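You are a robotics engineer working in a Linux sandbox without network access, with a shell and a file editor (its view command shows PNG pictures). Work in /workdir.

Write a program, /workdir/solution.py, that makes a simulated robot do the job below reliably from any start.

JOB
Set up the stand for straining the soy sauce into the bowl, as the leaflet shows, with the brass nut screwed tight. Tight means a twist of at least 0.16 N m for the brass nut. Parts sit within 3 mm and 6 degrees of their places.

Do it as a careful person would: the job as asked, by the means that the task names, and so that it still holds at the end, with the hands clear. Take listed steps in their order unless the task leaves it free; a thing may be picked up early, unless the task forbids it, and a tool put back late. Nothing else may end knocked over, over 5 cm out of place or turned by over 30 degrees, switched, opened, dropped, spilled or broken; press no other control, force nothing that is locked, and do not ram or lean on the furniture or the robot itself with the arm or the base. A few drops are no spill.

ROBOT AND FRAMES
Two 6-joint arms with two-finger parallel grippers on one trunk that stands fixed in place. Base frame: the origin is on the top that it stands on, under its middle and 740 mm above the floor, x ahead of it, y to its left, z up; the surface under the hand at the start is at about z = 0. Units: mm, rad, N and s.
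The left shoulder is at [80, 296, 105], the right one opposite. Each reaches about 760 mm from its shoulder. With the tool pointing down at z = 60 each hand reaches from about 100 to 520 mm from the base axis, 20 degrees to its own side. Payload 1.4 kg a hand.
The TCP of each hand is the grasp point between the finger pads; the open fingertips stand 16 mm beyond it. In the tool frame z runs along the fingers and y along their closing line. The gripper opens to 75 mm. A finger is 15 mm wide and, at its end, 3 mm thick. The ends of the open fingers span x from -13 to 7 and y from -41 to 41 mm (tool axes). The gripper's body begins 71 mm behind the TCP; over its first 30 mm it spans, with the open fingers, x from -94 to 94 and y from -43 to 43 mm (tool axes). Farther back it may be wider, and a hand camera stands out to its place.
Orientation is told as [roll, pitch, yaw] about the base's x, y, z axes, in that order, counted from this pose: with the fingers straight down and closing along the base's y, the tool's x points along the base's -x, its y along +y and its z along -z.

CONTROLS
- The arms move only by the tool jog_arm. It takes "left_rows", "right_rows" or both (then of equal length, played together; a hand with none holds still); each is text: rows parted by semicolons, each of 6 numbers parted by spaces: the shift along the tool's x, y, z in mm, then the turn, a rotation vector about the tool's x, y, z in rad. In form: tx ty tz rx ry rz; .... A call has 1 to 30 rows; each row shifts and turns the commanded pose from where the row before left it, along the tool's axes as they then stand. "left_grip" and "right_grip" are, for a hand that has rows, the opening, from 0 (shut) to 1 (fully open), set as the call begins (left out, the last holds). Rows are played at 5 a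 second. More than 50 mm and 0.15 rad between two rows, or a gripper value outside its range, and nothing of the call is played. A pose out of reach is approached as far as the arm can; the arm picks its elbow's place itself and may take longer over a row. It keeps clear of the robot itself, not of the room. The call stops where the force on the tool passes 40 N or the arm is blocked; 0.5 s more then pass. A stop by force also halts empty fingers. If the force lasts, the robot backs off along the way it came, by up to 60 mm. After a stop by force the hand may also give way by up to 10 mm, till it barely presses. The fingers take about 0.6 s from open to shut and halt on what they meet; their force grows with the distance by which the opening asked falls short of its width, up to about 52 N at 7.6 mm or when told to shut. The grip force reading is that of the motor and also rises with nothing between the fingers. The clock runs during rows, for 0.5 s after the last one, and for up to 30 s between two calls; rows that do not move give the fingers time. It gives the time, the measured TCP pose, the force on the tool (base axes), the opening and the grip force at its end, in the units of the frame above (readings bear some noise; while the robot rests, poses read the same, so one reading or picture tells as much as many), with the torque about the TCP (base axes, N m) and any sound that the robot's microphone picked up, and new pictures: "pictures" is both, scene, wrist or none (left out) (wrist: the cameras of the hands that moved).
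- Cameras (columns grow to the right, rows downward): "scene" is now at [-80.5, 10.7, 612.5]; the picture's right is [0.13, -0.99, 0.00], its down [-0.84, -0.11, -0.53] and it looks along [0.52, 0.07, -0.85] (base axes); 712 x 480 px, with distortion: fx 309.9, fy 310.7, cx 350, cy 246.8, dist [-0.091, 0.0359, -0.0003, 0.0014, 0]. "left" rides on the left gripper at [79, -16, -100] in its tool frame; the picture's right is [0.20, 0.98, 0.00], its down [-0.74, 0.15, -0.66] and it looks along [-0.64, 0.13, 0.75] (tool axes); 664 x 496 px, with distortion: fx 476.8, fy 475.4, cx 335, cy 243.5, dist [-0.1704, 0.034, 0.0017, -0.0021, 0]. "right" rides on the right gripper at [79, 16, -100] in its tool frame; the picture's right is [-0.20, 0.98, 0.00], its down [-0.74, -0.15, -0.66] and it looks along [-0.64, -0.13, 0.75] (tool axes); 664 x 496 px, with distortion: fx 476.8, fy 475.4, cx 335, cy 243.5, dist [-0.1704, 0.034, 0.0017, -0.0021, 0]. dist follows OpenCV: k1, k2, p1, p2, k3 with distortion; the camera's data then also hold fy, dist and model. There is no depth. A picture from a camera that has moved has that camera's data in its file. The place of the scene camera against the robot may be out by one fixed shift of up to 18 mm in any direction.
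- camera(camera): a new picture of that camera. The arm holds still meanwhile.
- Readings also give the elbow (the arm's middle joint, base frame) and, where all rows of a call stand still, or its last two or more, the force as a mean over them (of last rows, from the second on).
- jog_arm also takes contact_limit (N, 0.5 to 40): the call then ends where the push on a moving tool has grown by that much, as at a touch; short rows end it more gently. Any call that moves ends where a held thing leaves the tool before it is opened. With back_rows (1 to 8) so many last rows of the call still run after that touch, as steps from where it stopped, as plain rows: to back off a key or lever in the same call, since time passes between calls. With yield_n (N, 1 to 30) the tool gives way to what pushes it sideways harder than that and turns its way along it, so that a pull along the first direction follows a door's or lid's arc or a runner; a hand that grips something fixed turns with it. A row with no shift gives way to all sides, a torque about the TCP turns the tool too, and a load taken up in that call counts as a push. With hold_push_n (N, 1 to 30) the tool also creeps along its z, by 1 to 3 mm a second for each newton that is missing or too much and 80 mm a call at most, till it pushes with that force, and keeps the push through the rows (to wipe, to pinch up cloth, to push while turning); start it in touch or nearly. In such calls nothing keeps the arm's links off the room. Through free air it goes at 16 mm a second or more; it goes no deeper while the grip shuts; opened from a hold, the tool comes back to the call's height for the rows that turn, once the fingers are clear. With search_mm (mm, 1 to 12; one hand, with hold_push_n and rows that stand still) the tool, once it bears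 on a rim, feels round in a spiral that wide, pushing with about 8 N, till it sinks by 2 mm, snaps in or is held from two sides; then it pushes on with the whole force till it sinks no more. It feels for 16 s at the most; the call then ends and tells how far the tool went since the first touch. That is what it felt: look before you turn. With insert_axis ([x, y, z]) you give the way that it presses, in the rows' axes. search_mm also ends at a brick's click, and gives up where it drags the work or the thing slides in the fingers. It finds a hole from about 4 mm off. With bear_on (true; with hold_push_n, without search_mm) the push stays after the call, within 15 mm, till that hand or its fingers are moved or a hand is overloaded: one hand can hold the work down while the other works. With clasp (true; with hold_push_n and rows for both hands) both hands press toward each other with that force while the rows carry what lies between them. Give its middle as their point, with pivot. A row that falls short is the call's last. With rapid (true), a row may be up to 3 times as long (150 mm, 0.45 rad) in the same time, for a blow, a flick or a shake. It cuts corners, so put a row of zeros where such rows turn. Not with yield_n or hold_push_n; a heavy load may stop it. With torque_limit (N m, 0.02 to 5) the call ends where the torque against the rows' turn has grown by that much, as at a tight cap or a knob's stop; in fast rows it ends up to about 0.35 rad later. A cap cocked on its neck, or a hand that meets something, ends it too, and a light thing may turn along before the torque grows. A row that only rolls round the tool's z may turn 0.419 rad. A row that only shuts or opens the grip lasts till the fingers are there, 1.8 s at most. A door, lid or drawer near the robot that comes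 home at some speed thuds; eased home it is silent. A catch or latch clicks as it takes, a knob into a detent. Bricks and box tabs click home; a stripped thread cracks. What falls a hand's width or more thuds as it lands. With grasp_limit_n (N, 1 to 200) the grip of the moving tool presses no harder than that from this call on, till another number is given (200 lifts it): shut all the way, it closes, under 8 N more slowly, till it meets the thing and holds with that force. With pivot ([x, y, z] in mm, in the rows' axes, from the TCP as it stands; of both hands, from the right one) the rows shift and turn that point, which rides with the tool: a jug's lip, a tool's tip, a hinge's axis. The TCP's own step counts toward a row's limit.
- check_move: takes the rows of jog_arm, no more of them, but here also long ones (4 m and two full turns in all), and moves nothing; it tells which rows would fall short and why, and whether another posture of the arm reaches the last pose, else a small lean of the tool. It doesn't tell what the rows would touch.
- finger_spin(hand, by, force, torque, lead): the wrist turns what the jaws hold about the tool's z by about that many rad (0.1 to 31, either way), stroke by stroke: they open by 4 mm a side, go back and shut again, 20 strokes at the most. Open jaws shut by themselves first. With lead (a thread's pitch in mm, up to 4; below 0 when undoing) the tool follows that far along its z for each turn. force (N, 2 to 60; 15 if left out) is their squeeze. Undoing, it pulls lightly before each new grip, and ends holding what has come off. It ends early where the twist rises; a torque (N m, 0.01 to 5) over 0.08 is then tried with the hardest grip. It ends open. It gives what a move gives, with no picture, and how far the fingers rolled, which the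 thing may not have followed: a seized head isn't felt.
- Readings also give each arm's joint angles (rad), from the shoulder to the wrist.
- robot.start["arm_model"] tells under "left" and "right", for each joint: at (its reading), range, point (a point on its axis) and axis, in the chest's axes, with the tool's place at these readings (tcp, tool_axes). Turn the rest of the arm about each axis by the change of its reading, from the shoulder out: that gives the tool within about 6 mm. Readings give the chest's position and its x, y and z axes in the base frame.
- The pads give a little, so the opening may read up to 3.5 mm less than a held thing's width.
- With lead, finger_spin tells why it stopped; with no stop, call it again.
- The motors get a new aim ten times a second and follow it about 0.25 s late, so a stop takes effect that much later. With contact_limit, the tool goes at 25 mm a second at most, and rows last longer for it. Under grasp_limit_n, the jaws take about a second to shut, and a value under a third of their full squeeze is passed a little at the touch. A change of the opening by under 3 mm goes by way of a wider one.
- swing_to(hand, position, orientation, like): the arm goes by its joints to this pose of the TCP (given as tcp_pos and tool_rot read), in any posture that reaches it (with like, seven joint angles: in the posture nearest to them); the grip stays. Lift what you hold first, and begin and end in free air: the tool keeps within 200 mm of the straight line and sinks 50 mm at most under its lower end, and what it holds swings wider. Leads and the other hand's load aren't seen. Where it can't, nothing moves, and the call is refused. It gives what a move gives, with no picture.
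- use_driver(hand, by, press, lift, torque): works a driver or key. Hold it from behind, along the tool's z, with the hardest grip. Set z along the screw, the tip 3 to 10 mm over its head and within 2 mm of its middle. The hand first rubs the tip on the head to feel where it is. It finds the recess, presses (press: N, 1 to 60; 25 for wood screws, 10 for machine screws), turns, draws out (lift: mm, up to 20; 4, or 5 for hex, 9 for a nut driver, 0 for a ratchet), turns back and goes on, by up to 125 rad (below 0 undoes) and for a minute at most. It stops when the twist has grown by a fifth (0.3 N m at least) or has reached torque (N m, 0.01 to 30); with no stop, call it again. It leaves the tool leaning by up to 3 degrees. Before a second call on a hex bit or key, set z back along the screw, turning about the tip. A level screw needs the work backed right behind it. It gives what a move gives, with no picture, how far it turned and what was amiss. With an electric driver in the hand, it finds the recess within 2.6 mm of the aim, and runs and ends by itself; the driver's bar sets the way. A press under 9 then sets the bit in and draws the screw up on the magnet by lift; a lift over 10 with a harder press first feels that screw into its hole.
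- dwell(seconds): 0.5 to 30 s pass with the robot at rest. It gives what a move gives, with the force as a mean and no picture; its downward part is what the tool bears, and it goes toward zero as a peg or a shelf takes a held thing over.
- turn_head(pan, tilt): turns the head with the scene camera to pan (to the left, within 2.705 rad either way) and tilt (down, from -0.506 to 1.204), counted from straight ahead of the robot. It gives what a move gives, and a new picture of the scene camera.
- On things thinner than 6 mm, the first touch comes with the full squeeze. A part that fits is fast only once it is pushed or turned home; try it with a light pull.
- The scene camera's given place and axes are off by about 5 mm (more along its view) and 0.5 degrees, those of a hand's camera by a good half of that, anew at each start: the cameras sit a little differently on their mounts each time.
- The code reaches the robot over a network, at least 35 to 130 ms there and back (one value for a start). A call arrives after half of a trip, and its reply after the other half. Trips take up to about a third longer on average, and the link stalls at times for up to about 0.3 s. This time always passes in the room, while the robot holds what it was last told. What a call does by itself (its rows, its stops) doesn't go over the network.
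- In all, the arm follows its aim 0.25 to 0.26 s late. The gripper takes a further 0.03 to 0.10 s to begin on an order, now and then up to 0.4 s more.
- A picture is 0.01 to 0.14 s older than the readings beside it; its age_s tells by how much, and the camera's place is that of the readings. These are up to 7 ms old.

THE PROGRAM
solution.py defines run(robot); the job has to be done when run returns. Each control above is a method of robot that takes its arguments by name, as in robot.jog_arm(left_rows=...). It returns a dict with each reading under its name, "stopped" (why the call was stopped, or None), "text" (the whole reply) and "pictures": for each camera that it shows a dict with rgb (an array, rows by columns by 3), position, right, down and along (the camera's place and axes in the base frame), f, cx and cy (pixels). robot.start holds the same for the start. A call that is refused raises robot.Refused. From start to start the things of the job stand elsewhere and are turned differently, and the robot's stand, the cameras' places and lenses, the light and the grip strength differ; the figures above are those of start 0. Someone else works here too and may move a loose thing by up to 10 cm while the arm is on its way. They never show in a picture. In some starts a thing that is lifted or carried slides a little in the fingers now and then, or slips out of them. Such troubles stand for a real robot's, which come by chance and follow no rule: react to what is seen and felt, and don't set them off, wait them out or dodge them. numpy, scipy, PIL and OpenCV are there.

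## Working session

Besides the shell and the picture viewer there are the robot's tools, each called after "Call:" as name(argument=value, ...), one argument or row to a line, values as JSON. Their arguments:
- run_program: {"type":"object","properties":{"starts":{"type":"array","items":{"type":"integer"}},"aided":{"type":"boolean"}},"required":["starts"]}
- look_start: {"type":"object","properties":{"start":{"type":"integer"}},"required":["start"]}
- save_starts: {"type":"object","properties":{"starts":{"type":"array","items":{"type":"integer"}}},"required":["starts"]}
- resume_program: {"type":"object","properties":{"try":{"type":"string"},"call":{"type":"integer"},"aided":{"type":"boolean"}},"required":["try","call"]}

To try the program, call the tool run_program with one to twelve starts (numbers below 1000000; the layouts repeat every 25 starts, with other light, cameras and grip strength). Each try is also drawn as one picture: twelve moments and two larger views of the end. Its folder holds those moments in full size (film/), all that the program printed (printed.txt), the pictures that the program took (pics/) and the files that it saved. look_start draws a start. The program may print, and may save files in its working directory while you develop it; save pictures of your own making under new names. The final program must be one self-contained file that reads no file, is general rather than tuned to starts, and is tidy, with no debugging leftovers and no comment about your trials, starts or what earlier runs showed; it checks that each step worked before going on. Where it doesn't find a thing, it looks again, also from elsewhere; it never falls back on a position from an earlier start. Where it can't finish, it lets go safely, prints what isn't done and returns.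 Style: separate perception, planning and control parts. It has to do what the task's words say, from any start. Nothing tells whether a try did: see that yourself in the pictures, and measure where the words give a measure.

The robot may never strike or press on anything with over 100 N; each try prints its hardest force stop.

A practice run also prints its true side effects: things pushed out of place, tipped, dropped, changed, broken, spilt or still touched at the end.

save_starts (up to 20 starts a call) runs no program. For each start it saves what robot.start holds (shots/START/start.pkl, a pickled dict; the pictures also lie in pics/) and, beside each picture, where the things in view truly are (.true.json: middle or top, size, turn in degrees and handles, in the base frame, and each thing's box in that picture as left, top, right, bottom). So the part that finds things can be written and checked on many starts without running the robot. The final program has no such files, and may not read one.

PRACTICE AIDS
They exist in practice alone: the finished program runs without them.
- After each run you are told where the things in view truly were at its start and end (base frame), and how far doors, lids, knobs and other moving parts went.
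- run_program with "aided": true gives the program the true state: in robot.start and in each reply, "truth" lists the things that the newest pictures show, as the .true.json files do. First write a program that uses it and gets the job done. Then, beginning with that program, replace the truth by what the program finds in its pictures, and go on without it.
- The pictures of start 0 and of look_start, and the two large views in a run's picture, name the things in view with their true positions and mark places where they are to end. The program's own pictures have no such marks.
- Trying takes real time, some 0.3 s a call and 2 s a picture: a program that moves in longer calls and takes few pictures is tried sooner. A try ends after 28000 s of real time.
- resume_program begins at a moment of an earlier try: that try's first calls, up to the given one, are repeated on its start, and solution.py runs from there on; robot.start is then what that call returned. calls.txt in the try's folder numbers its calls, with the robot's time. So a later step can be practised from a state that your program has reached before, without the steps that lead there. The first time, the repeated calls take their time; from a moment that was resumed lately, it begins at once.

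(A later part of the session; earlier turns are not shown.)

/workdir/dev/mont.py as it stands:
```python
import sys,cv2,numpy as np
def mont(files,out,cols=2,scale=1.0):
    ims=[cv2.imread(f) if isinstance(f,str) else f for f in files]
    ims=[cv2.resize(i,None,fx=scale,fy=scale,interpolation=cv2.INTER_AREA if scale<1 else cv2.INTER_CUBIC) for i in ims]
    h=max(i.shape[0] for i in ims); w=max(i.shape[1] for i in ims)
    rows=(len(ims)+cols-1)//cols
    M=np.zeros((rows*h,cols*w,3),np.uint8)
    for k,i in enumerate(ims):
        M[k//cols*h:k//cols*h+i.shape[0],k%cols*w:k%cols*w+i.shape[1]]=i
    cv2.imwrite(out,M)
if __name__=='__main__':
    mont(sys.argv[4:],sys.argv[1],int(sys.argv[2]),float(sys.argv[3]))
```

```bash
cd /workdir; python3 - <<'E'
import json,pickle
names=['slate base','square post','ring arm','red spacer','brass nut','catch bowl','steel funnel','gauze disc','strainer cup','seed basket']
S=[s for s in range(25) if s!=17]
D={s:json.load(open(f'shots/{s}/pics/000_scene.true.json'))['things'] for s in S}
for n in names:
    print('==',n)
    print(' | '.join(f"{s}:"+' & '.join(f"{int(t['centre'][0])},{int(t['centre'][1])},{int(t['centre'][2])} y{int(t['yaw'])}"+(f" T{t['tilt']}" if t['tilt'] else '') for t in D[s] if t['name']==n) for s in S))
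print(set(t['name'] for s in D for t in D[s]))
E
python3 dev/mont.py view/b.png 3 0.9 shots/{18,19,20,21,22,23,24}/pics/000_scene.png
```

```text
== slate base
0:360,70,30 y-90 | 1:360,70,30 y-90 | 2:360,70,30 y-90 | 3: | 4: | 5:360,270,30 y-90 | 6:360,-130,30 y-90 | 7:360,70,30 y-90 | 8:360,-180,30 y-90 | 9: | 10: | 11:360,-180,30 y-90 | 12:360,-30,30 y-90 | 13: | 14: | 15:360,270,30 y-90 | 16: | 18:360,-30,30 y-90 | 19: | 20:360,70,30 y-90 | 21:310,-180,30 y-90 | 22:360,70,30 y-90 | 23: | 24:
== square post
0:450,235,113 y-90 | 1:450,235,113 y-90 | 2:434,246,113 y-88 | 3:441,139,113 y-86 | 4:450,135,113 y-90 | 5:420,459,113 y-84 | 6:450,35,113 y-90 | 7:450,235,113 y-90 | 8:450,-15,113 y-90 | 9:450,135,113 y-90 | 10:415,156,113 y-92 | 11:437,-15,113 y-90 | 12:450,135,113 y-90 | 13:444,148,113 y-89 | 14:450,-65,113 y-90 | 15:450,435,113 y-90 | 16:400,185,113 y-90 | 18:450,135,113 y-90 | 19:450,-65,113 y-90 | 20:447,257,113 y-86 | 21:389,-17,113 y-90 | 22:450,235,113 y-90 | 23:450,135,113 y-90 | 24:445,136,113 y-90
== ring arm
0:359,466,29 y22 T5 & 363,315,30 y-90 | 1:402,458,30 y128 & 363,315,30 y-90 | 2:348,432,30 y-82 & 343,323,30 y-88 | 3:378,360,29 y103 T10 & 348,213,30 y-86 | 4:318,362,30 y145 & 363,215,30 y-90 | 5:343,682,28 y114 T8 & 324,529,30 y-84 | 6:295,228,30 y-69 & 201,45,27 y-34 T5 | 7:376,560,22 y122 & 371,336,30 y1 | 8:295,186,30 y-122 & 363,65,30 y-90 | 9:365,330,30 y-74 & 363,215,30 y-90 | 10:366,375,30 y-168 & 330,239,30 y-92 | 11:323,265,22 y-125 & 217,83,30 y-115 | 12:189,169,22 y-2 & 363,215,30 y-90 | 13:256,352,30 y-123 & 335,172,30 y30 | 14:206,-36,26 y180 T8 & 363,15,30 y-90 | 15:423,726,22 y64 & 363,515,30 y-90 | 16:313,355,30 y-90 & 313,265,30 y-90 | 18:310,394,27 y-164 T4 & 304,186,30 y-13 | 19:408,140,30 y-126 & 363,15,30 y-90 | 20:306,436,30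 y-65 & 277,236,30 y-76 | 21:219,197,30 y-130 & 301,63,30 y-90 | 22:394,518,22 y121 & 345,313,30 y-81 | 23:302,417,26 y-153 T3 & 363,215,30 y-90 | 24:444,396,27 y-179 T4 & 358,216,30 y-90
== red spacer
0:496,170,10 y-70 | 1:219,100,10 y-72 | 2:228,166,12 y89 T90 | 3:215,-15,10 y13 | 4:447,80,15 y-80 T32 | 5:515,334,10 y59 | 6:319,14,18 y149 | 7:185,168,10 y108 | 8:192,1,10 y7 | 9:250,138,18 y-93 | 10:546,64,10 y-130 | 11:525,-94,10 y-68 | 12:372,72,13 y24 T20 | 13:178,-91,10 y2 | 14:311,-66,18 y36 | 15: | 16:190,226,18 y139 | 18:204,90,10 y19 | 19:196,-218,10 y8 | 20:221,36,10 y-155 | 21:150,-130,10 y7 | 22:397,173,10 y-60 | 23:334,84,16 y-140 T26 | 24:361,375,12 y-16 T90
== brass nut
0:240,325,17 y39 | 1:397,179,12 y39 T37 | 2:206,85,9 y40 | 3:369,101,17 y-119 | 4:240,105,17 y-32 | 5:333,397,13 y-64 T43 | 6:478,304,9 y-136 | 7:259,183,13 y13 T45 | 8:398,1,17 y-75 | 9:198,92,9 y79 | 10:192,-135,9 y-19 | 11:179,-115,9 y-173 | 12:346,317,17 y4 | 13:182,-3,9 y101 | 14:320,226,9 y-122 | 15:180,261,9 y-41 | 16:274,146,17 y-43 | 18:182,-209,9 y152 | 19:200,-76,9 y-94 | 20:161,-45,9 y-104 | 21:95,-53,9 y150 | 22:236,217,17 y-57 | 23:533,380,9 y139 | 24:270,69,15 y-5 T90
== catch bowl
0:133,-111,21 y-105 | 1:444,-259,29 y75 | 2:438,-262,29 y14 | 3:426,-319,29 y39 | 4:393,-350,29 y90 | 5:420,-35,29 y-90 | 6:420,-435,29 y-90 | 7:384,-162,29 y-109 | 8:420,-485,29 y-90 | 9:437,-299,29 y-104 | 10:388,-326,29 y19 | 11:426,-521,29 y171 | 12:399,-358,29 y-4 | 13:453,-362,29 y94 | 14:420,-535,29 y-90 | 15:414,-11,29 y-85 | 16:354,-318,29 y116 | 18:435,-351,29 y77 | 19:455,-533,29 y-7 | 20:406,-259,29 y79 | 21:370,-485,29 y-90 | 22:376,-274,29 y-93 | 23:420,-335,29 y-90 | 24:317,-359,29 y129
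== steel funnel
0:465,-66,47 y143 | 1:459,-71,47 y-145 | 2:458,-57,47 y-14 | 3:454,-182,47 y-175 | 4:186,-87,39 y-157 | 5:363,75,47 y-16 | 6:140,-433,39 y177 | 7:263,-347,20 y120 T71 | 8:447,-333,47 y135 | 9:374,-169,47 y-157 | 10:440,-210,47 y-90 | 11:432,-328,47 y14 | 12:455,-160,47 y138 | 13:452,-220,47 y-137 | 14:192,-346,39 y12 | 15:440,134,47 y114 | 16:415,-170,47 y17 | 18:446,-160,47 y-144 | 19:242,-655,39 y53 | 20:479,-93,47 y3 | 21:408,-349,47 y115 | 22:462,-121,47 y-157 | 23:446,-178,47 y-175 | 24:470,-210,47 y33
== gauze disc
0:451,-296,24 y18 | 1:248,-290,24 y37 | 2:364,-84,24 y24 | 3:159,-139,16 y32 | 4:191,26,16 y-47 | 5:294,-81,24 y147 | 6:324,-332,24 y74 | 7:197,78,16 y66 | 8:351,-328,24 y98 | 9:160,-257,16 y-3 | 10:365,-184,24 y-96 | 11:186,-222,16 y-135 | 12: | 13:316,-252,24 y-111 | 14:319,-398,24 y-59 | 15:360,80,24 y-90 | 16:297,-109,24 y163 | 18:319,-187,24 y173 | 19:360,-420,24 y-90 | 20:182,-220,16 y111 | 21:251,-413,24 y59 | 22:191,-130,16 y-135 | 23:213,-396,20 y-18 T11 | 24:353,-180,24 y84
== strainer cup
0:280,-116,30 y90 | 1:196,-151,22 y-148 T12 | 2:194,-178,22 y-144 T13 | 3:303,-243,30 y-103 | 4:373,-208,30 y179 | 5:201,124,19 y164 T20 | 6:176,-247,22 y71 | 7:144,-96,22 y-115 | 8:220,-465,30 y-137 | 9:206,-153,22 y2 | 10:205,-348,22 y95 | 11:245,-354,34 y-19 T14 | 12:182,-264,22 y-19 | 13:225,-178,29 y90 T20 | 14:203,-504,22 y-88 | 15:209,59,22 y-133 T22 | 16:125,-106,22 y139 | 18: | 19:241,-394,30 y108 | 20:244,-125,33 y8 T13 | 21:159,-457,26 y-94 T11 | 22:282,-136,30 y-98 | 23:157,-97,22 y163 | 24:280,-216,30 y90
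== seed basket
0:240,-355,17 y-18 | 1:469,-157,25 y-88 | 2:315,-288,25 y-55 | 3:221,-403,22 y-164 T14 | 4:162,-241,17 y-54 | 5:174,-89,17 y74 | 6:316,-410,25 y5 | 7:225,-225,23 y83 T16 | 8:246,-595,17 y-58 | 9:236,-403,25 y27 | 10:265,-174,25 y140 | 11:243,-558,25 y-114 | 12:475,-260,25 y-57 | 13:272,-385,25 y-26 | 14:325,-529,25 y-14 | 15:154,-71,17 y4 | 16:221,-230,25 y-19 | 18:255,-299,25 y105 | 19:355,-599,25 y-22 | 20:283,-290,25 y-25 | 21:246,-530,25 y-143 | 22:263,-328,22 y88 T12 | 23:239,-204,25 y124 | 24:127,-188,17 y-26
{'washing tub', 'white muslin', 'seed basket', 'catch bowl', 'slate base', 'square post', 'strainer cup', 'green board', 'blue straining cloth', 'teal t-shirt', 'ring arm', 'blue board', 'straining stand leaflet', 'brass nut', 'gauze disc', 'steel funnel', 'red spacer'}
```

View /workdir/view/a.png

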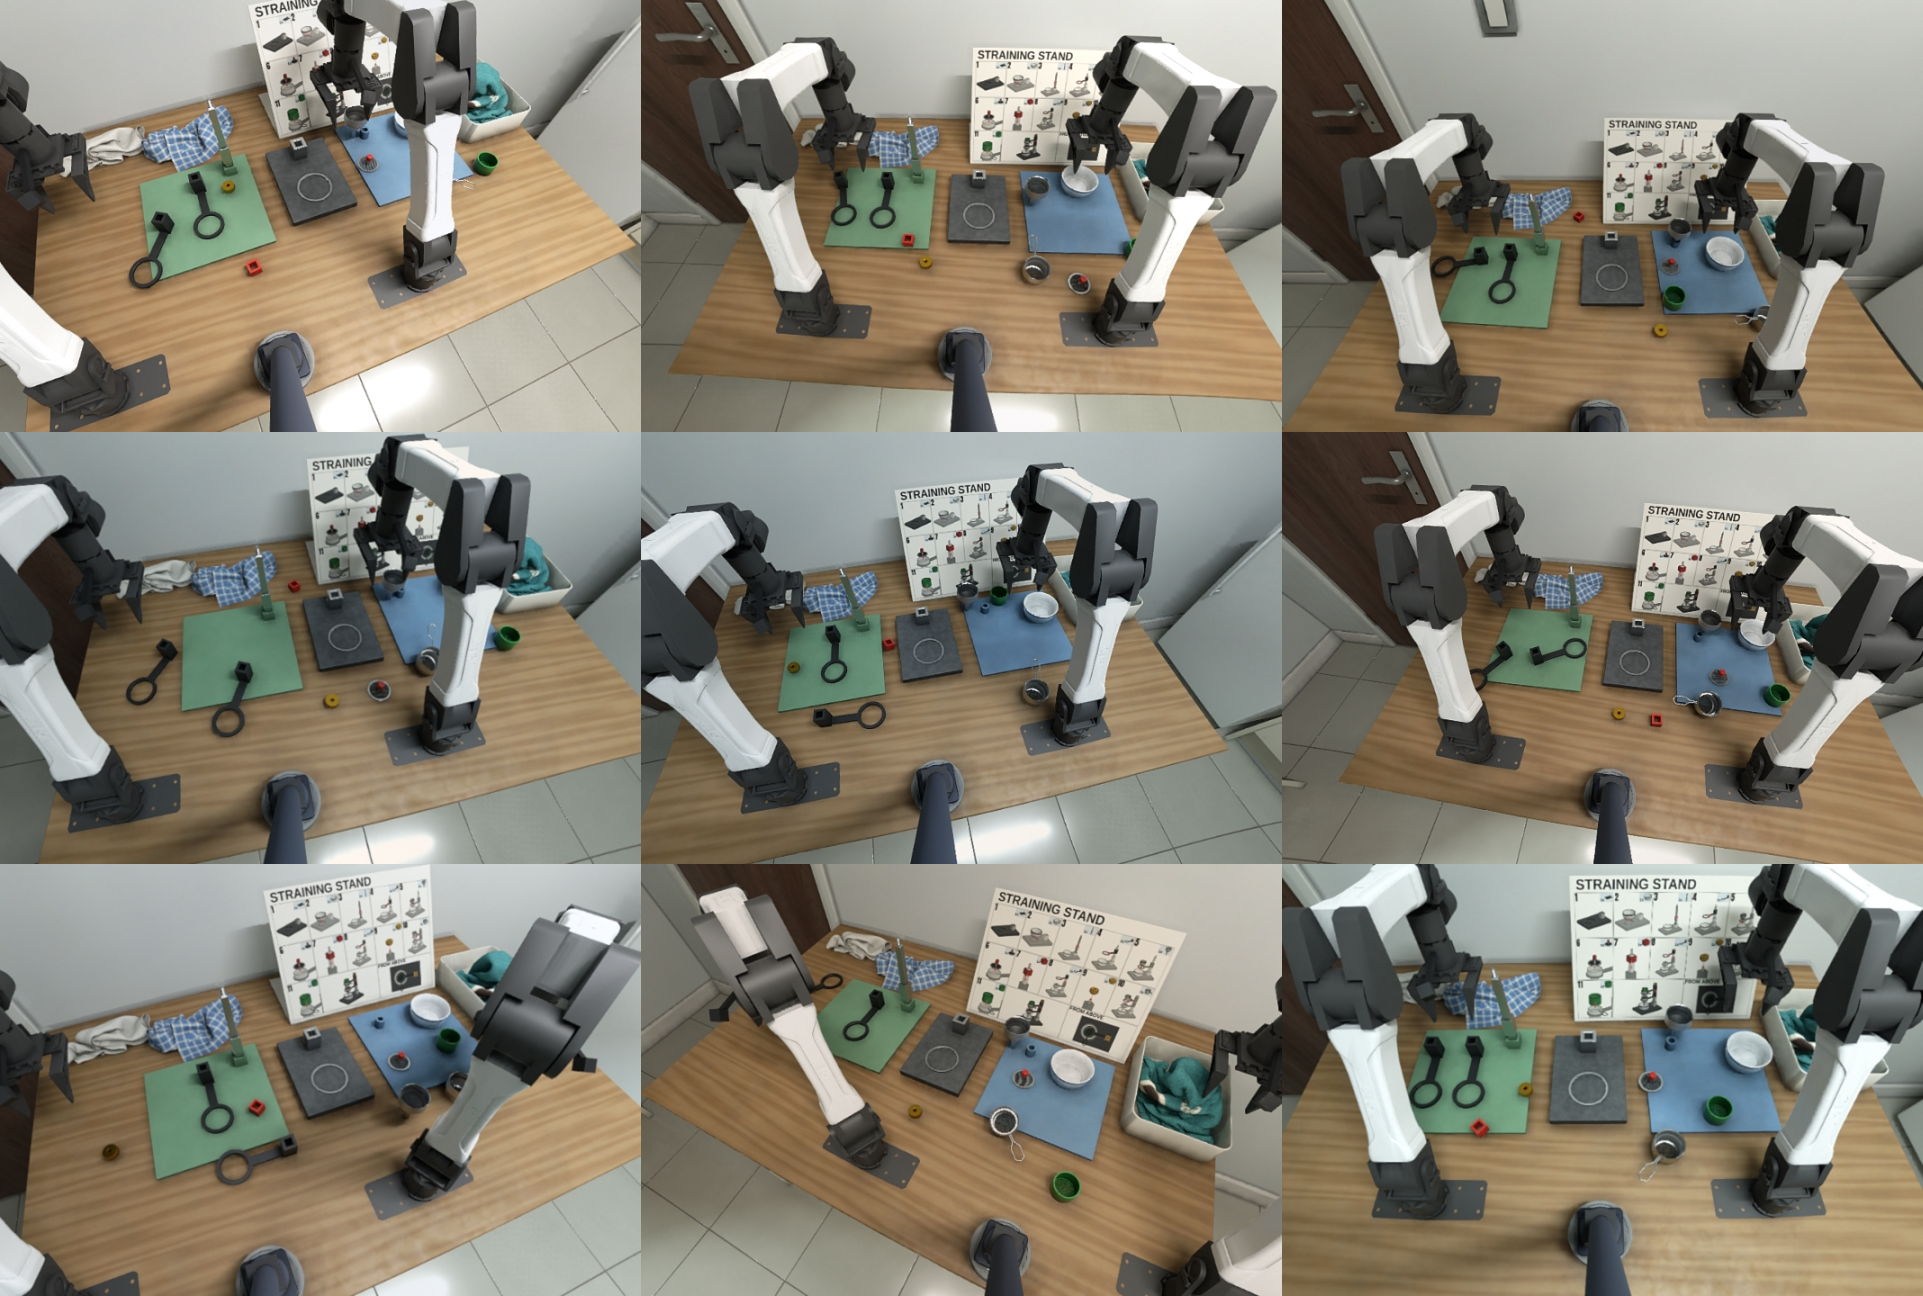

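View /workdir/view/b.png

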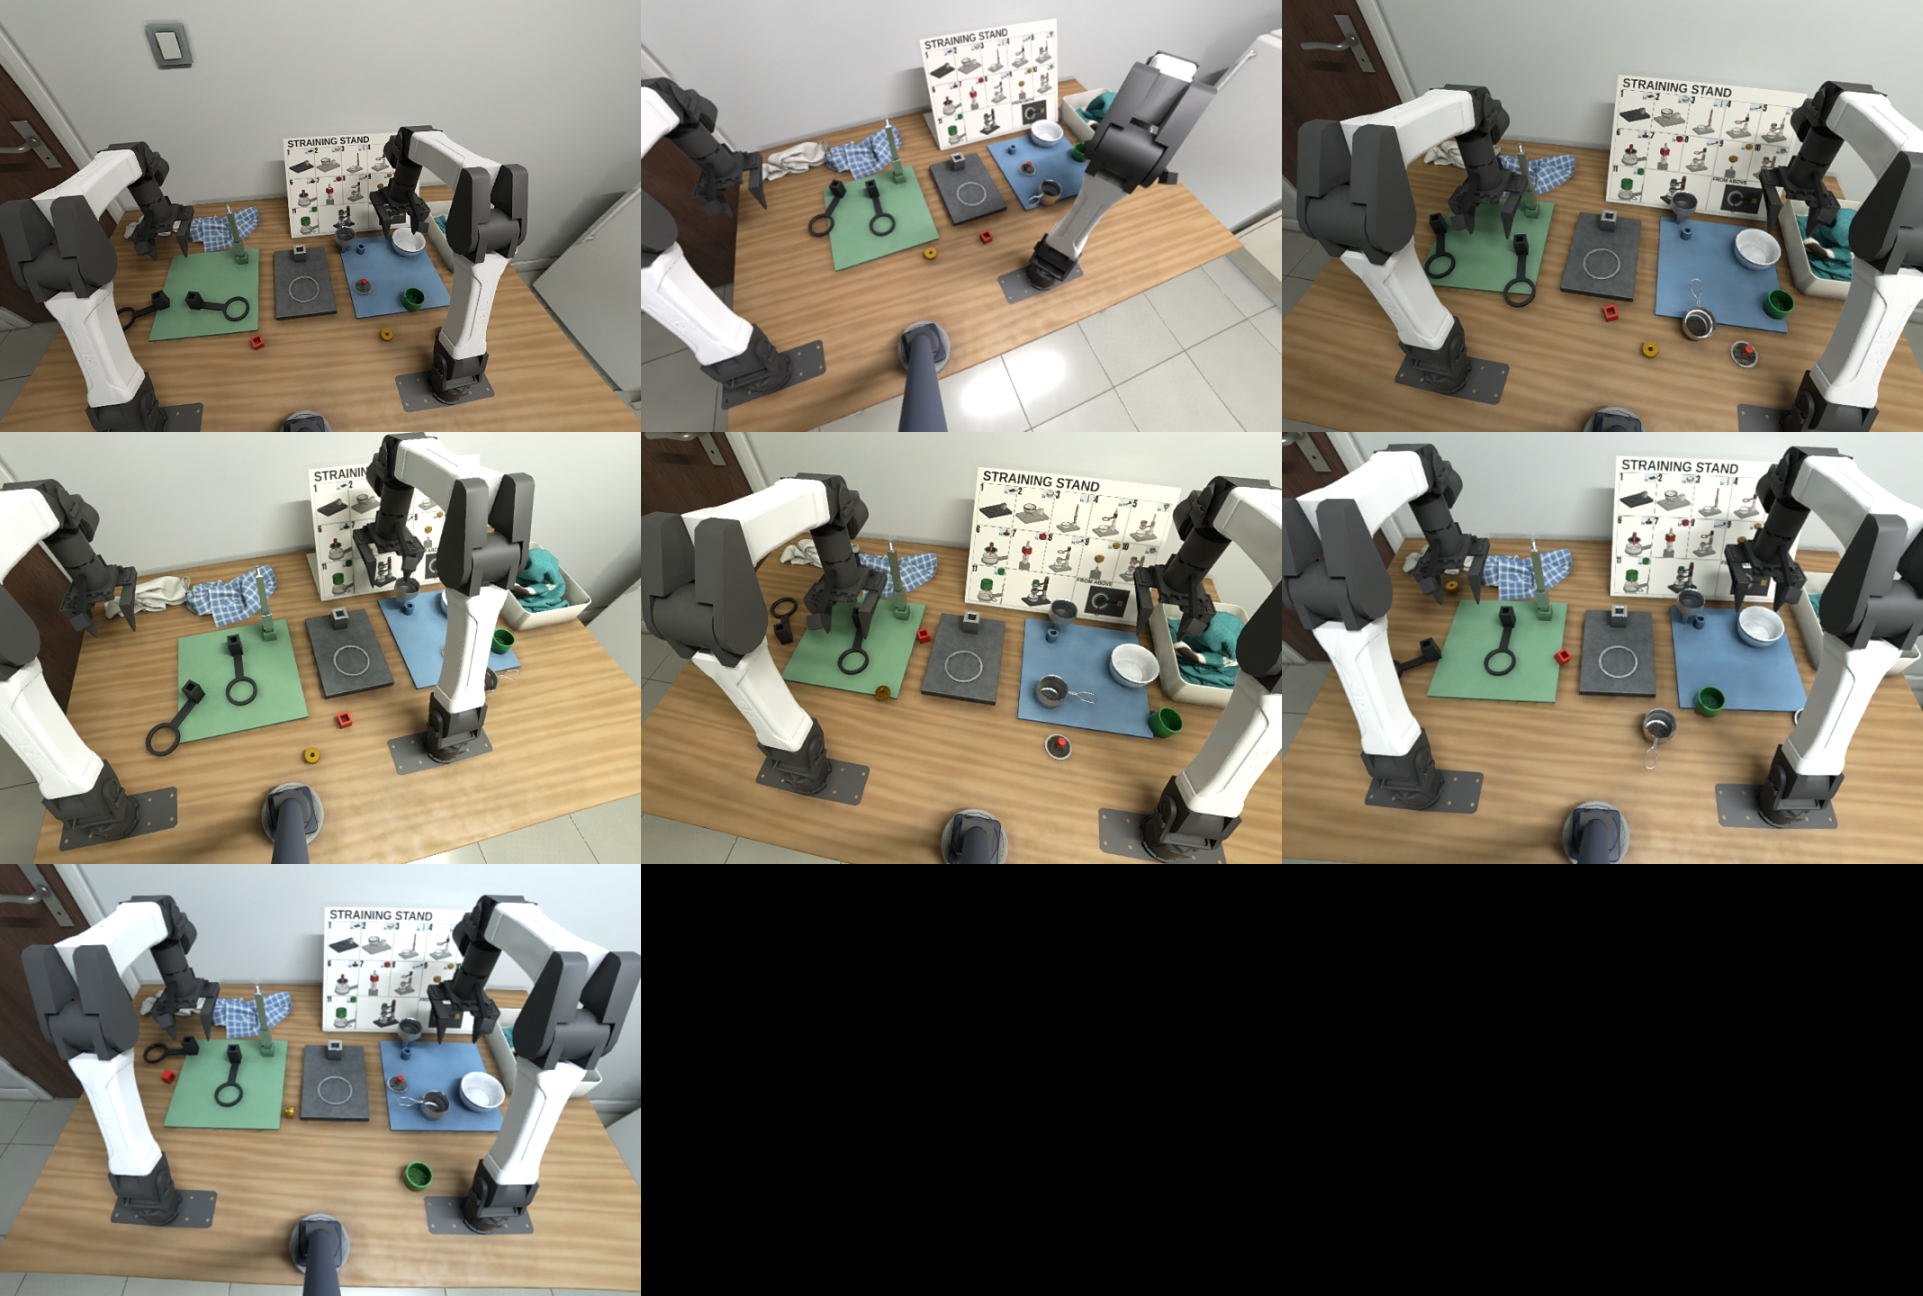

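```bash
cd /workdir; cat > dev/basic.py <<'E'
import numpy as np, cv2, pickle
from scipy.spatial.transform import Rotation as Rot
R0=np.diag([-1.,1,-1])
def rpy2R(r): return Rot.from_euler('xyz',r).as_matrix()@R0
def R2rpy(R): return Rot.from_matrix(R@R0.T).as_euler('xyz')
class Hand:
    def __init__(s,robot,side):
        s.r=robot; s.side=side; s.last=robot.start
        s.p,s.R=s.meas()
    def meas(s):
        return np.array(s.last[s.side+'_tcp_pos'],float),rpy2R(s.last[s.side+'_tool_rot'])
    def rows(s,p,R,step=30,ang=0.12):
        p=np.array(p,float)
        rv=Rot.from_matrix(s.R.T@R).as_rotvec()
        n=int(max(1,np.ceil(np.linalg.norm(p-s.p)/step),np.ceil(np.linalg.norm(rv)/ang)))
        out=[];Rk=s.R
        for k in range(n):
            out.append(np.r_[Rk.T@((p-s.p)/n),rv/n]); Rk=Rk@Rot.from_rotvec(rv/n).as_matrix()
        return out
    def go(s,p,R=None,grip=None,step=30,**kw):
        if R is None: R=s.R
        rows=s.rows(p,R,step)
        for i in range(0,len(rows),30):
            a={s.side+'_rows':';'.join(' '.join(f'{v:.5f}' for v in r) for r in rows[i:i+30])}
            if grip is not None: a[s.side+'_grip']=grip
            s.last=s.r.jog_arm(**a,**kw)
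        s.p=np.array(p,float); s.R=R
        m,Rm=s.meas()
        print(s.side,'cmd',np.round(s.p,1),'err',np.round(m-s.p,1),np.round(Rot.from_matrix(Rm@R.T).as_rotvec(),3),'F',s.last[s.side+'_force'],s.last['stopped'],'t',s.last['t'])
        return s.last
E
cat dev/basic.py > solution.py; cat >> solution.py <<'E'
def run(robot):
    h=Hand(robot,'right'); l=Hand(robot,'left')
    l.go([330,300,280]); 
    h.go([380,-295,250])
    R=rpy2R([0,-0.45,0])
    for z in (230,130):
        for y in (-260,-180,-100,-20):
            h.go([500+(z-130)*0.35,y,z],R,pictures='wrist')
    print(h.last['text'])
    h.go([400,-200,250],R)
    print(robot.check_move(right_rows='0 0 -400 0 0 0')['text'])
    print([a for a in dir(robot) if not a.startswith('_')])
E
```

```text
(no output)
```

Call:
run_program(
  starts=[0],
)

```text
start 0: the program ran to its end; ended at 15 s after 12 calls; force stops 0; side effects: none; picture: runs/004_start0/film.png
truly, at the start (base frame, mm): catch bowl middle [133.0, -111.0, 21.0], turned -105.0 degrees; square post middle [450.0, 235.0, 113.0], turned -90.0 degrees; ring arm middle [359.0, 466.0, 29.0], turned 22.0 degrees; steel funnel middle [465.0, -66.0, 47.0], turned 143.0 degrees; gauze disc middle [451.0, -296.0, 24.0], turned 18.0 degrees; red spacer middle [496.0, 170.0, 10.0], turned -70.0 degrees; ring arm middle [363.0, 315.0, 30.0], turned -90.0 degrees; strainer cup middle [280.0, -116.0, 30.0], turned 90.0 degrees; seed basket middle [240.0, -355.0, 17.0], turned -18.0 degrees; brass nut middle [240.0, 325.0, 17.0], turned 39.0 degrees; teal t-shirt middle [437.0, -435.0, 41.0]; blue board middle [365.0, -180.0, 16.0], turned -90.0 degrees; green board middle [365.0, 320.0, 17.0], turned -90.0 degrees;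 washing tub middle [445.0, -440.0, 35.0], turned 0.0 degrees; slate base middle [360.0, 70.0, 30.0], turned -90.0 degrees; blue straining cloth middle [591.0, 332.0, 15.0]
truly, at the end (base frame, mm): catch bowl middle [133.0, -111.0, 21.0], turned -105.0 degrees; square post middle [450.0, 235.0, 113.0], turned -90.0 degrees; ring arm middle [359.0, 466.0, 29.0], turned 22.0 degrees; steel funnel middle [427.0, -50.0, 24.0], turned 68.0 degrees; gauze disc middle [451.0, -296.0, 24.0], turned 18.0 degrees; red spacer middle [496.0, 170.0, 10.0], turned -70.0 degrees; ring arm middle [363.0, 315.0, 30.0], turned -90.0 degrees; strainer cup middle [280.0, -116.0, 30.0], turned 90.0 degrees; seed basket middle [240.0, -355.0, 17.0], turned -18.0 degrees; brass nut middle [240.0, 325.0, 17.0], turned 39.0 degrees; green board middle [365.0, 320.0, 17.0], turned -90.0 degrees; blue board middle [365.0, -180.0, 16.0], turned -90.0 degrees; slate base middle [360.0, 70.0, 30.0], turned -90.0 degrees; teal t-shirt middle [434.0, -472.0, 41.0]; washing tub middle [441.0, -478.0, 35.0], turned -4.0 degrees; straining stand leaflet middle [620.0, -120.0, 133.0], turned -90.0 degrees
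left cmd [330. 300. 280.] err [  52.3  -73.3 -130.6] [0.005 0.026 0.006] F [0.1, -0.6, -3.7] None t 0.8
right cmd [ 380. -295.  250.] err [  13.6    0.7 -101.2] [ 0.     0.005 -0.   ] F [-3.7, 0.5, -3.1] None t 1.9
right cmd [ 535. -260.  230.] err [  1.1  -3.4 -94.9] [0.004 0.036 0.011] F [-8.7, -1.4, -3.0] None t 3.7
right cmd [ 535. -180.  230.] err [ 14.4  -0.4 -89.9] [ 0.013 -0.026  0.023] F [-9.9, -2.5, -4.0] None t 4.9
right cmd [ 535. -100.  230.] err [ 18.   -1.7 -90.7] [ 0.022 -0.037  0.027] F [-4.4, -1.5, -0.1] None t 6.1
right cmd [535. -20. 230.] err [ 12.7 -82.2 -89.8] [ 0.014 -0.021  0.012] F [-3.0, -1.3, 0.0] None t 6.9
right cmd [ 500. -260.  130.] err [ 17.  -72.1 -92.7] [ 0.012 -0.014 -0.012] F [5.3, 0.9, 2.2] None t 9.3
right cmd [ 500. -180.  130.] err [ 12.2 -80.  -97.8] [ 0.009 -0.002  0.03 ] F [0.6, 0.2, -0.2] None t 10.4
right cmd [ 500. -100.  130.] err [ 12.6 -80.2 -92.9] [ 0.016 -0.026  0.031] F [-7.9, -2.4, -1.8] None t 11.6
right cmd [500. -20. 130.] err [ 13.1 -79.7 -91.6] [ 0.022 -0.026  0.028] F [-6.8, -2.2, -1.4] None t 12.8
t: 12.8
left_tcp_pos: [381.9, 228.0, 151.2]
left_tool_rot: [-0.007, 0.017, 0.002]
left_force: [0.1, -1.3, -2.2]
left_moment: [-0.05, -0.08, 0.05]
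left_gripper_width: 75.1
left_gripper_force: 0.1
left_joint angles: [0.19, 0.422, 0.0, 1.21, 1.525, 1.56, 0.19]
left_elbow: [186.3, 275.6, 346.8]
right_tcp_pos: [513.1, -99.7, 38.4]
right_tool_rot: [0.024, -0.476, 0.017]
right_force: [-6.8, -2.2, -1.4]
right_moment: [-0.02, -0.05, 0.08]
right_gripper_width: 75.0
right_gripper_force: 0.1
right_joint angles: [0.44, 0.646, 0.0, 1.335, 0.71, 1.738, 0.377]
right_elbow: [221.4, -222.7, 316.1]
right joints allow a turn about the tool's z of: [1.571, -2.443]
chest position: [0.1, 0.0, 104.9]
chest axes: [[1.0, 0.0, 0.0], [0.0, 1.0, 0.0], [0.0, 0.0, 1.0]]
head pan, tilt: [0.134, 1.014]
right cmd [ 400. -200.  250.] err [ 22.8 -80.1 -96.8] [-0.    -0.037 -0.026] F [4.1, 0.7, 3.1] None t 15.0
right hand would fall short: row 1 (row 1: joint 4 at its end (1 is at the shoulder); short by 246.0 mm and 0.0 rad; no clear posture reaches the last pose from here)
['Refused', 'start']
```

```bash
cd /workdir; ls -R runs/004_start0 | head -50; cut -c1-300 runs/004_start0/calls.txt | head; python3 dev/mont.py view/a.png 3 0.8 $(ls runs/004_start0/pics/*right.png | tail -8)
```

```text
runs/004_start0:
calls.txt
film
film.png
pics
printed.txt
solution.py

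runs/004_start0/film:
00_0s.png
01_0s.png
02_6s.png
03_6s.png
04_6s.png
05_6s.png
06_12s.png
07_12s.png
08_12s.png
09_12s.png
10_15s.png
11_15s.png

runs/004_start0/pics:
000_left.json
000_left.png
000_right.json
000_right.png
000_scene.json
000_scene.png
003_right.json
003_right.png
004_right.json
004_right.png
005_right.json
005_right.png
007_right.json
007_right.png
008_right.json
008_right.png
009_right.json
009_right.png
010_right.json
010_right.png
012_right.json
012_right.png
1 0.8 s jog_arm
2 1.9 s jog_arm
3 3.7 s jog_arm
4 4.9 s jog_arm
5 6.1 s jog_arm
6 6.9 s jog_arm
7 9.3 s jog_arm
8 10.4 s jog_arm
9 11.6 s jog_arm
10 12.8 s jog_arm
```

View /workdir/view/a.png

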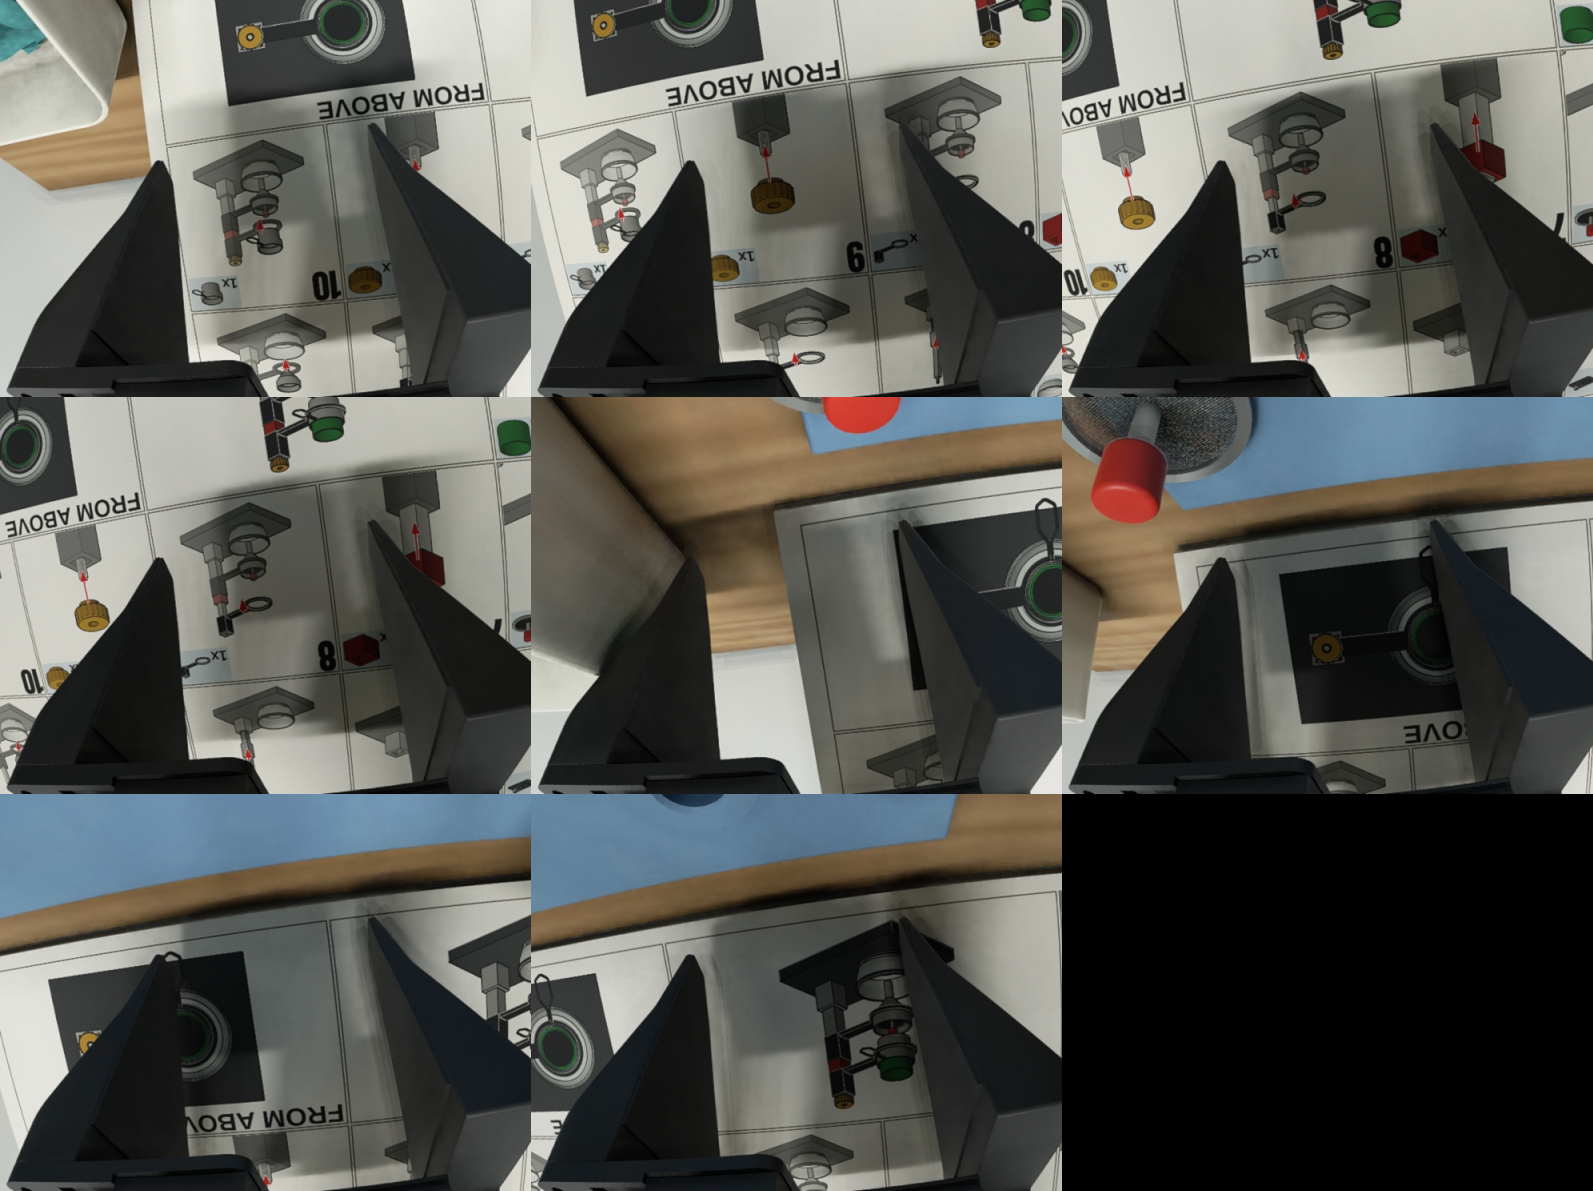

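```bash
cd /workdir; cat > dev/k0.py <<'E'
import pickle,numpy as np
from scipy.spatial.transform import Rotation as Rot
np.set_printoptions(precision=2,suppress=True,linewidth=150)
for side in('left','right'):
  acc=[]
  for s in range(25):
    if s==17: continue
    d=pickle.load(open(f'shots/{s}/start.pkl','rb'))
    m=d['arm_model'][side]
    P=np.array(m['point']);A=np.array(m['axis']);tcp=np.array(m['tcp']);T=np.array(m['tool_axes']).T
    ref=np.array([0,0,0,np.pi/2,0,np.pi/2,0])
    pts=np.vstack([P,tcp]);ax=np.vstack([A,T.T])
    for j in (0,1,3,4,5,6):
        R=Rot.from_rotvec(ax[j]/np.linalg.norm(ax[j])*(ref[j]-m['at'][j])).as_matrix()
        pts[j+1:]=(pts[j+1:]-pts[j])@R.T+pts[j]; ax[j+1:]=ax[j+1:]@R.T
    acc.append(np.vstack([pts,ax]))
  acc=np.array(acc); print(side); print(np.c_[acc.mean(0),acc.std(0)])
print(m['range'], d['chest position'])
E
python3 dev/k0.py
```

```text
left
[[ 60.   300.   -40.9    0.     0.     0.  ]
 [ 80.   299.99  -0.     0.     0.03   0.  ]
 [ 80.   299.99  -0.     0.     0.03   0.  ]
 [ 79.99 299.98 264.03   0.03   0.03   0.03]
 [324.99 299.98 324.03   0.03   0.03   0.04]
 [398.99 300.   363.52   0.05   0.04   0.05]
 [434.29 300.01 324.02   0.03   0.03   0.06]
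 [565.29 300.   280.03   0.05   0.05   0.05]
 [  0.     0.    -1.     0.     0.     0.  ]
 [ -0.     1.     0.     0.     0.     0.  ]
 [  0.     0.     0.     0.     0.     0.  ]
 [ -0.     1.     0.     0.     0.     0.  ]
 [ -0.     1.     0.     0.     0.     0.  ]
 [  0.    -0.     1.     0.     0.     0.  ]
 [ -1.     0.     0.     0.     0.     0.  ]
 [ -0.    -0.    -1.     0.     0.     0.  ]
 [ -0.     1.    -0.     0.     0.     0.  ]
 [  1.    -0.    -0.     0.     0.     0.  ]]
right
[[  60.   -300.    -40.9     0.      0.      0.  ]
 [  80.   -299.98   -0.      0.01    0.02    0.  ]
 [  80.   -299.98   -0.      0.01    0.02    0.  ]
 [  79.99 -299.99  264.04    0.04    0.03    0.02]
 [ 324.97 -299.98  324.03    0.03    0.03    0.04]
 [ 398.96 -300.01  363.55    0.05    0.03    0.06]
 [ 434.26 -299.99  324.05    0.04    0.03    0.06]
 [ 565.27 -299.99  280.04    0.04    0.05    0.05]
 [   0.      0.      1.      0.      0.      0.  ]
 [   0.      1.      0.      0.      0.      0.  ]
 [   0.      0.      0.      0.      0.      0.  ]
 [   0.      1.     -0.      0.      0.      0.  ]
 [   0.      1.      0.      0.      0.      0.  ]
 [  -0.      0.     -1.      0.      0.      0.  ]
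 [   1.     -0.     -0.      0.      0.      0.  ]
 [  -0.      0.     -1.      0.      0.      0.  ]
 [   0.      1.     -0.      0.      0.      0.  ]
 [   1.     -0.     -0.      0.      0.      0.  ]]
[[-2.58309, 3.01942], [-1.53589, 2.05949], [0.0, 0.0], [0.03491, 3.05433], [-1.53589, 1.53589], [0.03491, 3.10669], [-2.05949, 2.05949]] [-0.1, -0.1, 105.0]
```

```bash
cd /workdir; cat > dev/basic.py <<'E'
import numpy as np, cv2, pickle, time
from scipy.spatial.transform import Rotation as Rot
np.set_printoptions(precision=3,suppress=True,linewidth=170)
R0=np.diag([-1.,1,-1])
T0=np.array([[0,0,1.],[0,1,0],[-1,0,0]])
def rx(a): c,s=np.cos(a),np.sin(a); return np.array([[1,0,0],[0,c,-s],[0,s,c]])
def ry(a): c,s=np.cos(a),np.sin(a); return np.array([[c,0,s],[0,1,0],[-s,0,c]])
def rz(a): c,s=np.cos(a),np.sin(a); return np.array([[c,-s,0],[s,c,0],[0,0,1]])
def rpy2R(r): return Rot.from_euler('xyz',r).as_matrix()@R0
def R2rpy(R): return Rot.from_matrix(R@R0.T).as_euler('xyz')
def rv2R(v): return Rot.from_rotvec(v).as_matrix()
def R2rv(R): return Rot.from_matrix(R).as_rotvec()
SG={'left':1,'right':-1}
LO=np.array([-2.58,-1.535,0.035,-1.535,-1.535,-2.059]); HI=np.array([2.58,2.059,3.054,1.535,1.535,2.059])
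def canon(side,q):
    s=SG[side]; return np.array([-s*q[0],q[1],q[3],q[4],s*(q[5]-np.pi/2),-s*q[6]])
def fk(side,a,full=False):
    p0=np.array([60,300*SG[side],105.]); R1=rz(a[0]); p1=p0+R1@[20,0,0]
    R2=R1@ry(a[1]); p2=p1+R2@[0,0,264]
    R3=R2@ry(a[2]-np.pi/2); p3=p2+R3@[245,0,60]
    R4=R3@ry(a[3]); p4=p3+R4@[74,0,0]
    R5=R4@rz(a[4]); R6=R5@rx(a[5]); R=R6@T0
    p=p4+R@[44,0,166.3]
    if full: return p,R,[p0,p1,p2,p3,p4,p4],[R1[:,2],R1[:,1],R1[:,1],R1[:,1],R4[:,2],R5[:,0]]
    return p,R
def ik(side,p,R):
    w=np.asarray(p)-R@[44,0,166.3]-[60,300*SG[side],105]
    yaw=np.arctan2(w[1],w[0]); M=rz(-yaw)@R@T0.T
    b=np.arcsin(np.clip(M[1,0],-1,1)); pitch=np.arctan2(-M[2,0],M[0,0]); c=np.arctan2(-M[1,2],M[1,1])
    r=np.hypot(w[0],w[1])-20-74*np.cos(pitch); z=w[2]+74*np.sin(pitch)
    L1,L2=264,np.hypot(245,60); d=np.hypot(r,z)
    k=(d*d-L1*L1-L2*L2)/(2*L1*L2)
    if abs(k)>1: return None
    e=np.arccos(k); q2=np.arctan2(r,z)-np.arctan2(L2*np.sin(e),L1+L2*np.cos(e)); q4=e+np.arctan2(60,245)
    return np.array([yaw,q2,q4,pitch-(q2+q4-np.pi/2),b,c])
def margin(a): return -9 if a is None else min((a-LO).min(),(HI-a).min())
def tool(az,tilt,roll=0): return rz(az)@ry(-tilt)@R0@rz(roll)
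LOG=[]
class Hand:
    def __init__(s,robot,side):
        s.r=robot; s.side=side; s.last=robot.start
        s.p,s.R=s.meas()
    def meas(s):
        return np.array(s.last[s.side+'_tcp_pos'],float),rpy2R(s.last[s.side+'_tool_rot'])
    def q(s): return canon(s.side,s.last[s.side+'_joint angles'])
    def play(s,poses,grip=None,**kw):
        for i in range(0,len(poses),30):
            rows=[]
            for p,R in poses[i:i+30]:
                rows.append(np.r_[s.R.T@(p-s.p),R2rv(s.R.T@R)]); s.p,s.R=p,R
            a={s.side+'_rows':';'.join(' '.join(f'{v:.5f}' for v in r) for r in rows)}
            if grip is not None: a[s.side+'_grip']=grip
            k=dict(kw)
            if i+30<len(poses): k.pop('pictures',None)
            s.last=s.r.jog_arm(**a,**k)
        LOG.append(dict(side=s.side,cmd=(s.p,s.R),rep=s.last))
        return s.last
    def show(s):
        m,Rm=s.meas()
        print(s.side,'cmd',np.round(s.p,1),'err',np.round(m-s.p,1),'dq',np.round(1000*(s.q()-ik(s.side,s.p,s.R))),'F',s.last[s.side+'_force'],s.last['stopped'],'t',s.last['t'])
    def go(s,p,R=None,grip=None,step=30,hold=0,**kw):
        if R is None: R=s.R
        p=np.array(p,float); rv=R2rv(s.R.T@R)
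        n=int(max(1,np.ceil(np.linalg.norm(p-s.p)/step),np.ceil(np.linalg.norm(rv)/0.12)))
        poses=[(s.p+(p-s.p)*k/n,s.R@rv2R(rv*k/n)) for k in range(1,n+1)]
        for P in poses: assert margin(ik(s.side,*P))>0,(P,ik(s.side,*P))
        s.play(poses+poses[-1:]*hold,grip,**kw); s.show(); return s.last
    def goq(s,a,grip=None,hold=0,**kw):
        a0=ik(s.side,s.p,s.R); assert margin(a)>0,a
        n=1
        while True:
            poses=[fk(s.side,a0+(a-a0)*k/n) for k in range(n+1)]
            if all(np.linalg.norm(A[0]-B[0])<35 and np.linalg.norm(R2rv(A[1].T@B[1]))<0.13 for A,B in zip(poses,poses[1:])): break
            n+=1
        s.play(poses[1:]+poses[-1:]*hold,grip,**kw); s.show(); return s.last
    def goj(s,p,R,**kw): return s.goq(ik(s.side,np.array(p,float),R),**kw)
def dump(name='log.pkl'): pickle.dump(LOG,open(name,'wb'))
E
python3 - <<'E'
import sys; sys.path.insert(0,'dev')
from basic import *
d=pickle.load(open('shots/14/start.pkl','rb'))
for s in SG:
    a=canon(s,d[s+'_joint angles']); p,R=fk(s,a); print(a,p,d[s+'_tcp_pos'],R2rpy(R),d[s+'_tool_rot'],ik(s,p,R))
print('max z for tilt (radial azimuth, roll 0 / 90deg) vs r')
for roll in (0,1.57):
  for t in (0,10,20,30,40,50,60,75):
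    row=[]
    for r in range(100,751,50):
        zs=[z for z in range(0,500,5) if margin(ik('left',np.array([60+r,300,z]),tool(0,np.radians(t),roll)))>0.04]
        row.append(f"{r}:{min(zs)}-{max(zs)}" if zs else f'{r}:-')
    print(t,' '.join(row))
E
```

```text
[-0.01   0.433  1.363  1.353 -0.011 -0.014] [397.17  294.217 108.46 ] [396.9, 294.1, 108.7] [-0.011  0.008  0.004] [-0.01, 0.007, 0.005] [-0.01   0.433  1.363  1.353 -0.011 -0.014]
[-1.028  0.035  1.792  1.326 -0.01  -1.018] [ 158.514 -539.086  125.164] [158.3, -538.7, 125.0] [ 0.004  0.015 -0.01 ] [0.005, 0.016, -0.01] [-1.028  0.035  1.792  1.326 -0.01  -1.018]
max z for tilt (radial azimuth, roll 0 / 90deg) vs r
0 100:0-135 150:0-155 200:0-165 250:0-165 300:0-155 350:0-135 400:0-100 450:0-40 500:- 550:- 600:- 650:- 700:- 750:-
10 100:0-155 150:0-185 200:0-200 250:0-205 300:0-200 350:0-190 400:0-165 450:0-120 500:0-45 550:- 600:- 650:- 700:- 750:-
20 100:0-180 150:0-215 200:0-235 250:0-250 300:0-250 350:0-240 400:0-220 450:0-190 500:0-130 550:0-25 600:- 650:- 700:- 750:-
30 100:0-210 150:0-250 200:0-280 250:0-290 300:0-295 350:0-290 400:0-275 450:0-250 500:0-200 550:0-130 600:0-10 650:- 700:- 750:-
40 100:35-250 150:0-295 200:0-325 250:0-340 300:0-345 350:0-340 400:0-330 450:0-300 500:0-260 550:0-205 600:0-125 650:- 700:- 750:-
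50 100:110-300 150:25-345 200:10-375 250:0-390 300:0-395 350:0-390 400:0-375 450:0-350 500:0-315 550:0-270 600:0-210 650:0-120 700:- 750:-
60 100:- 150:115-400 200:45-425 250:35-440 300:0-445 350:0-440 400:0-425 450:0-400 500:0-370 550:0-330 600:0-280 650:0-210 700:0-95 750:-
75 100:- 150:205-485 200:140-495 250:95-495 300:75-495 350:0-495 400:0-490 450:0-470 500:0-445 550:0-410 600:0-370 650:0-310 700:0-235 750:0-80
0 100:0-115 150:0-140 200:0-160 250:0-165 300:0-165 350:0-155 400:0-130 450:0-95 500:0-25 550:- 600:- 650:- 700:- 750:-
10 100:0-130 150:0-170 200:0-195 250:0-210 300:0-215 350:0-210 400:0-190 450:0-165 500:0-120 550:0-30 600:- 650:- 700:- 750:-
20 100:0-140 150:0-200 200:0-235 250:0-255 300:0-265 350:0-260 400:0-250 450:0-230 500:0-195 550:0-130 600:0-5 650:- 700:- 750:-
30 100:0-120 150:0-230 200:0-280 250:0-305 300:0-315 350:0-315 400:0-310 450:0-290 500:0-260 550:0-205 600:0-125 650:- 700:- 750:-
40 100:0-60 150:10-255 200:10-325 250:0-355 300:0-370 350:0-370 400:0-365 450:0-345 500:0-315 550:0-270 600:0-205 650:0-115 700:- 750:-
50 100:0-45 150:30-255 200:45-380 250:30-410 300:0-425 350:0-425 400:0-420 450:0-400 500:0-370 550:0-330 600:0-275 650:0-205 700:0-85 750:-
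60 100:0-55 150:45-180 200:75-435 250:75-470 300:40-480 350:0-480 400:0-465 450:0-445 500:0-420 550:0-385 600:0-340 650:0-275 700:0-185 750:-
75 100:0-75 150:70-95 200:150-495 250:140-495 300:120-495 350:40-495 400:15-495 450:0-495 500:0-490 550:0-460 600:0-420 650:0-365 700:0-295 750:0-170
```

```bash
cd /workdir; cat dev/basic.py > solution.py; cat >> solution.py <<'E'
def run(robot):
    h=Hand(robot,'right'); l=Hand(robot,'left')
    l.go([300,221,148]); l.goj([250,400,250],tool(0.3,0.6))
    h.goj([380,-295,230],tool(0,0.5))
    for z,x,ys in ((270,500,(-270,-195,-120,-45,30)),(170,470,(30,-45,-120,-195,-270))):
        for y in ys:
            h.goj([x,y,z],tool(0.15,0.75 if z>200 else 0.6),pictures='wrist',hold=1)
    dump()
E
```

```text
(no output)
```

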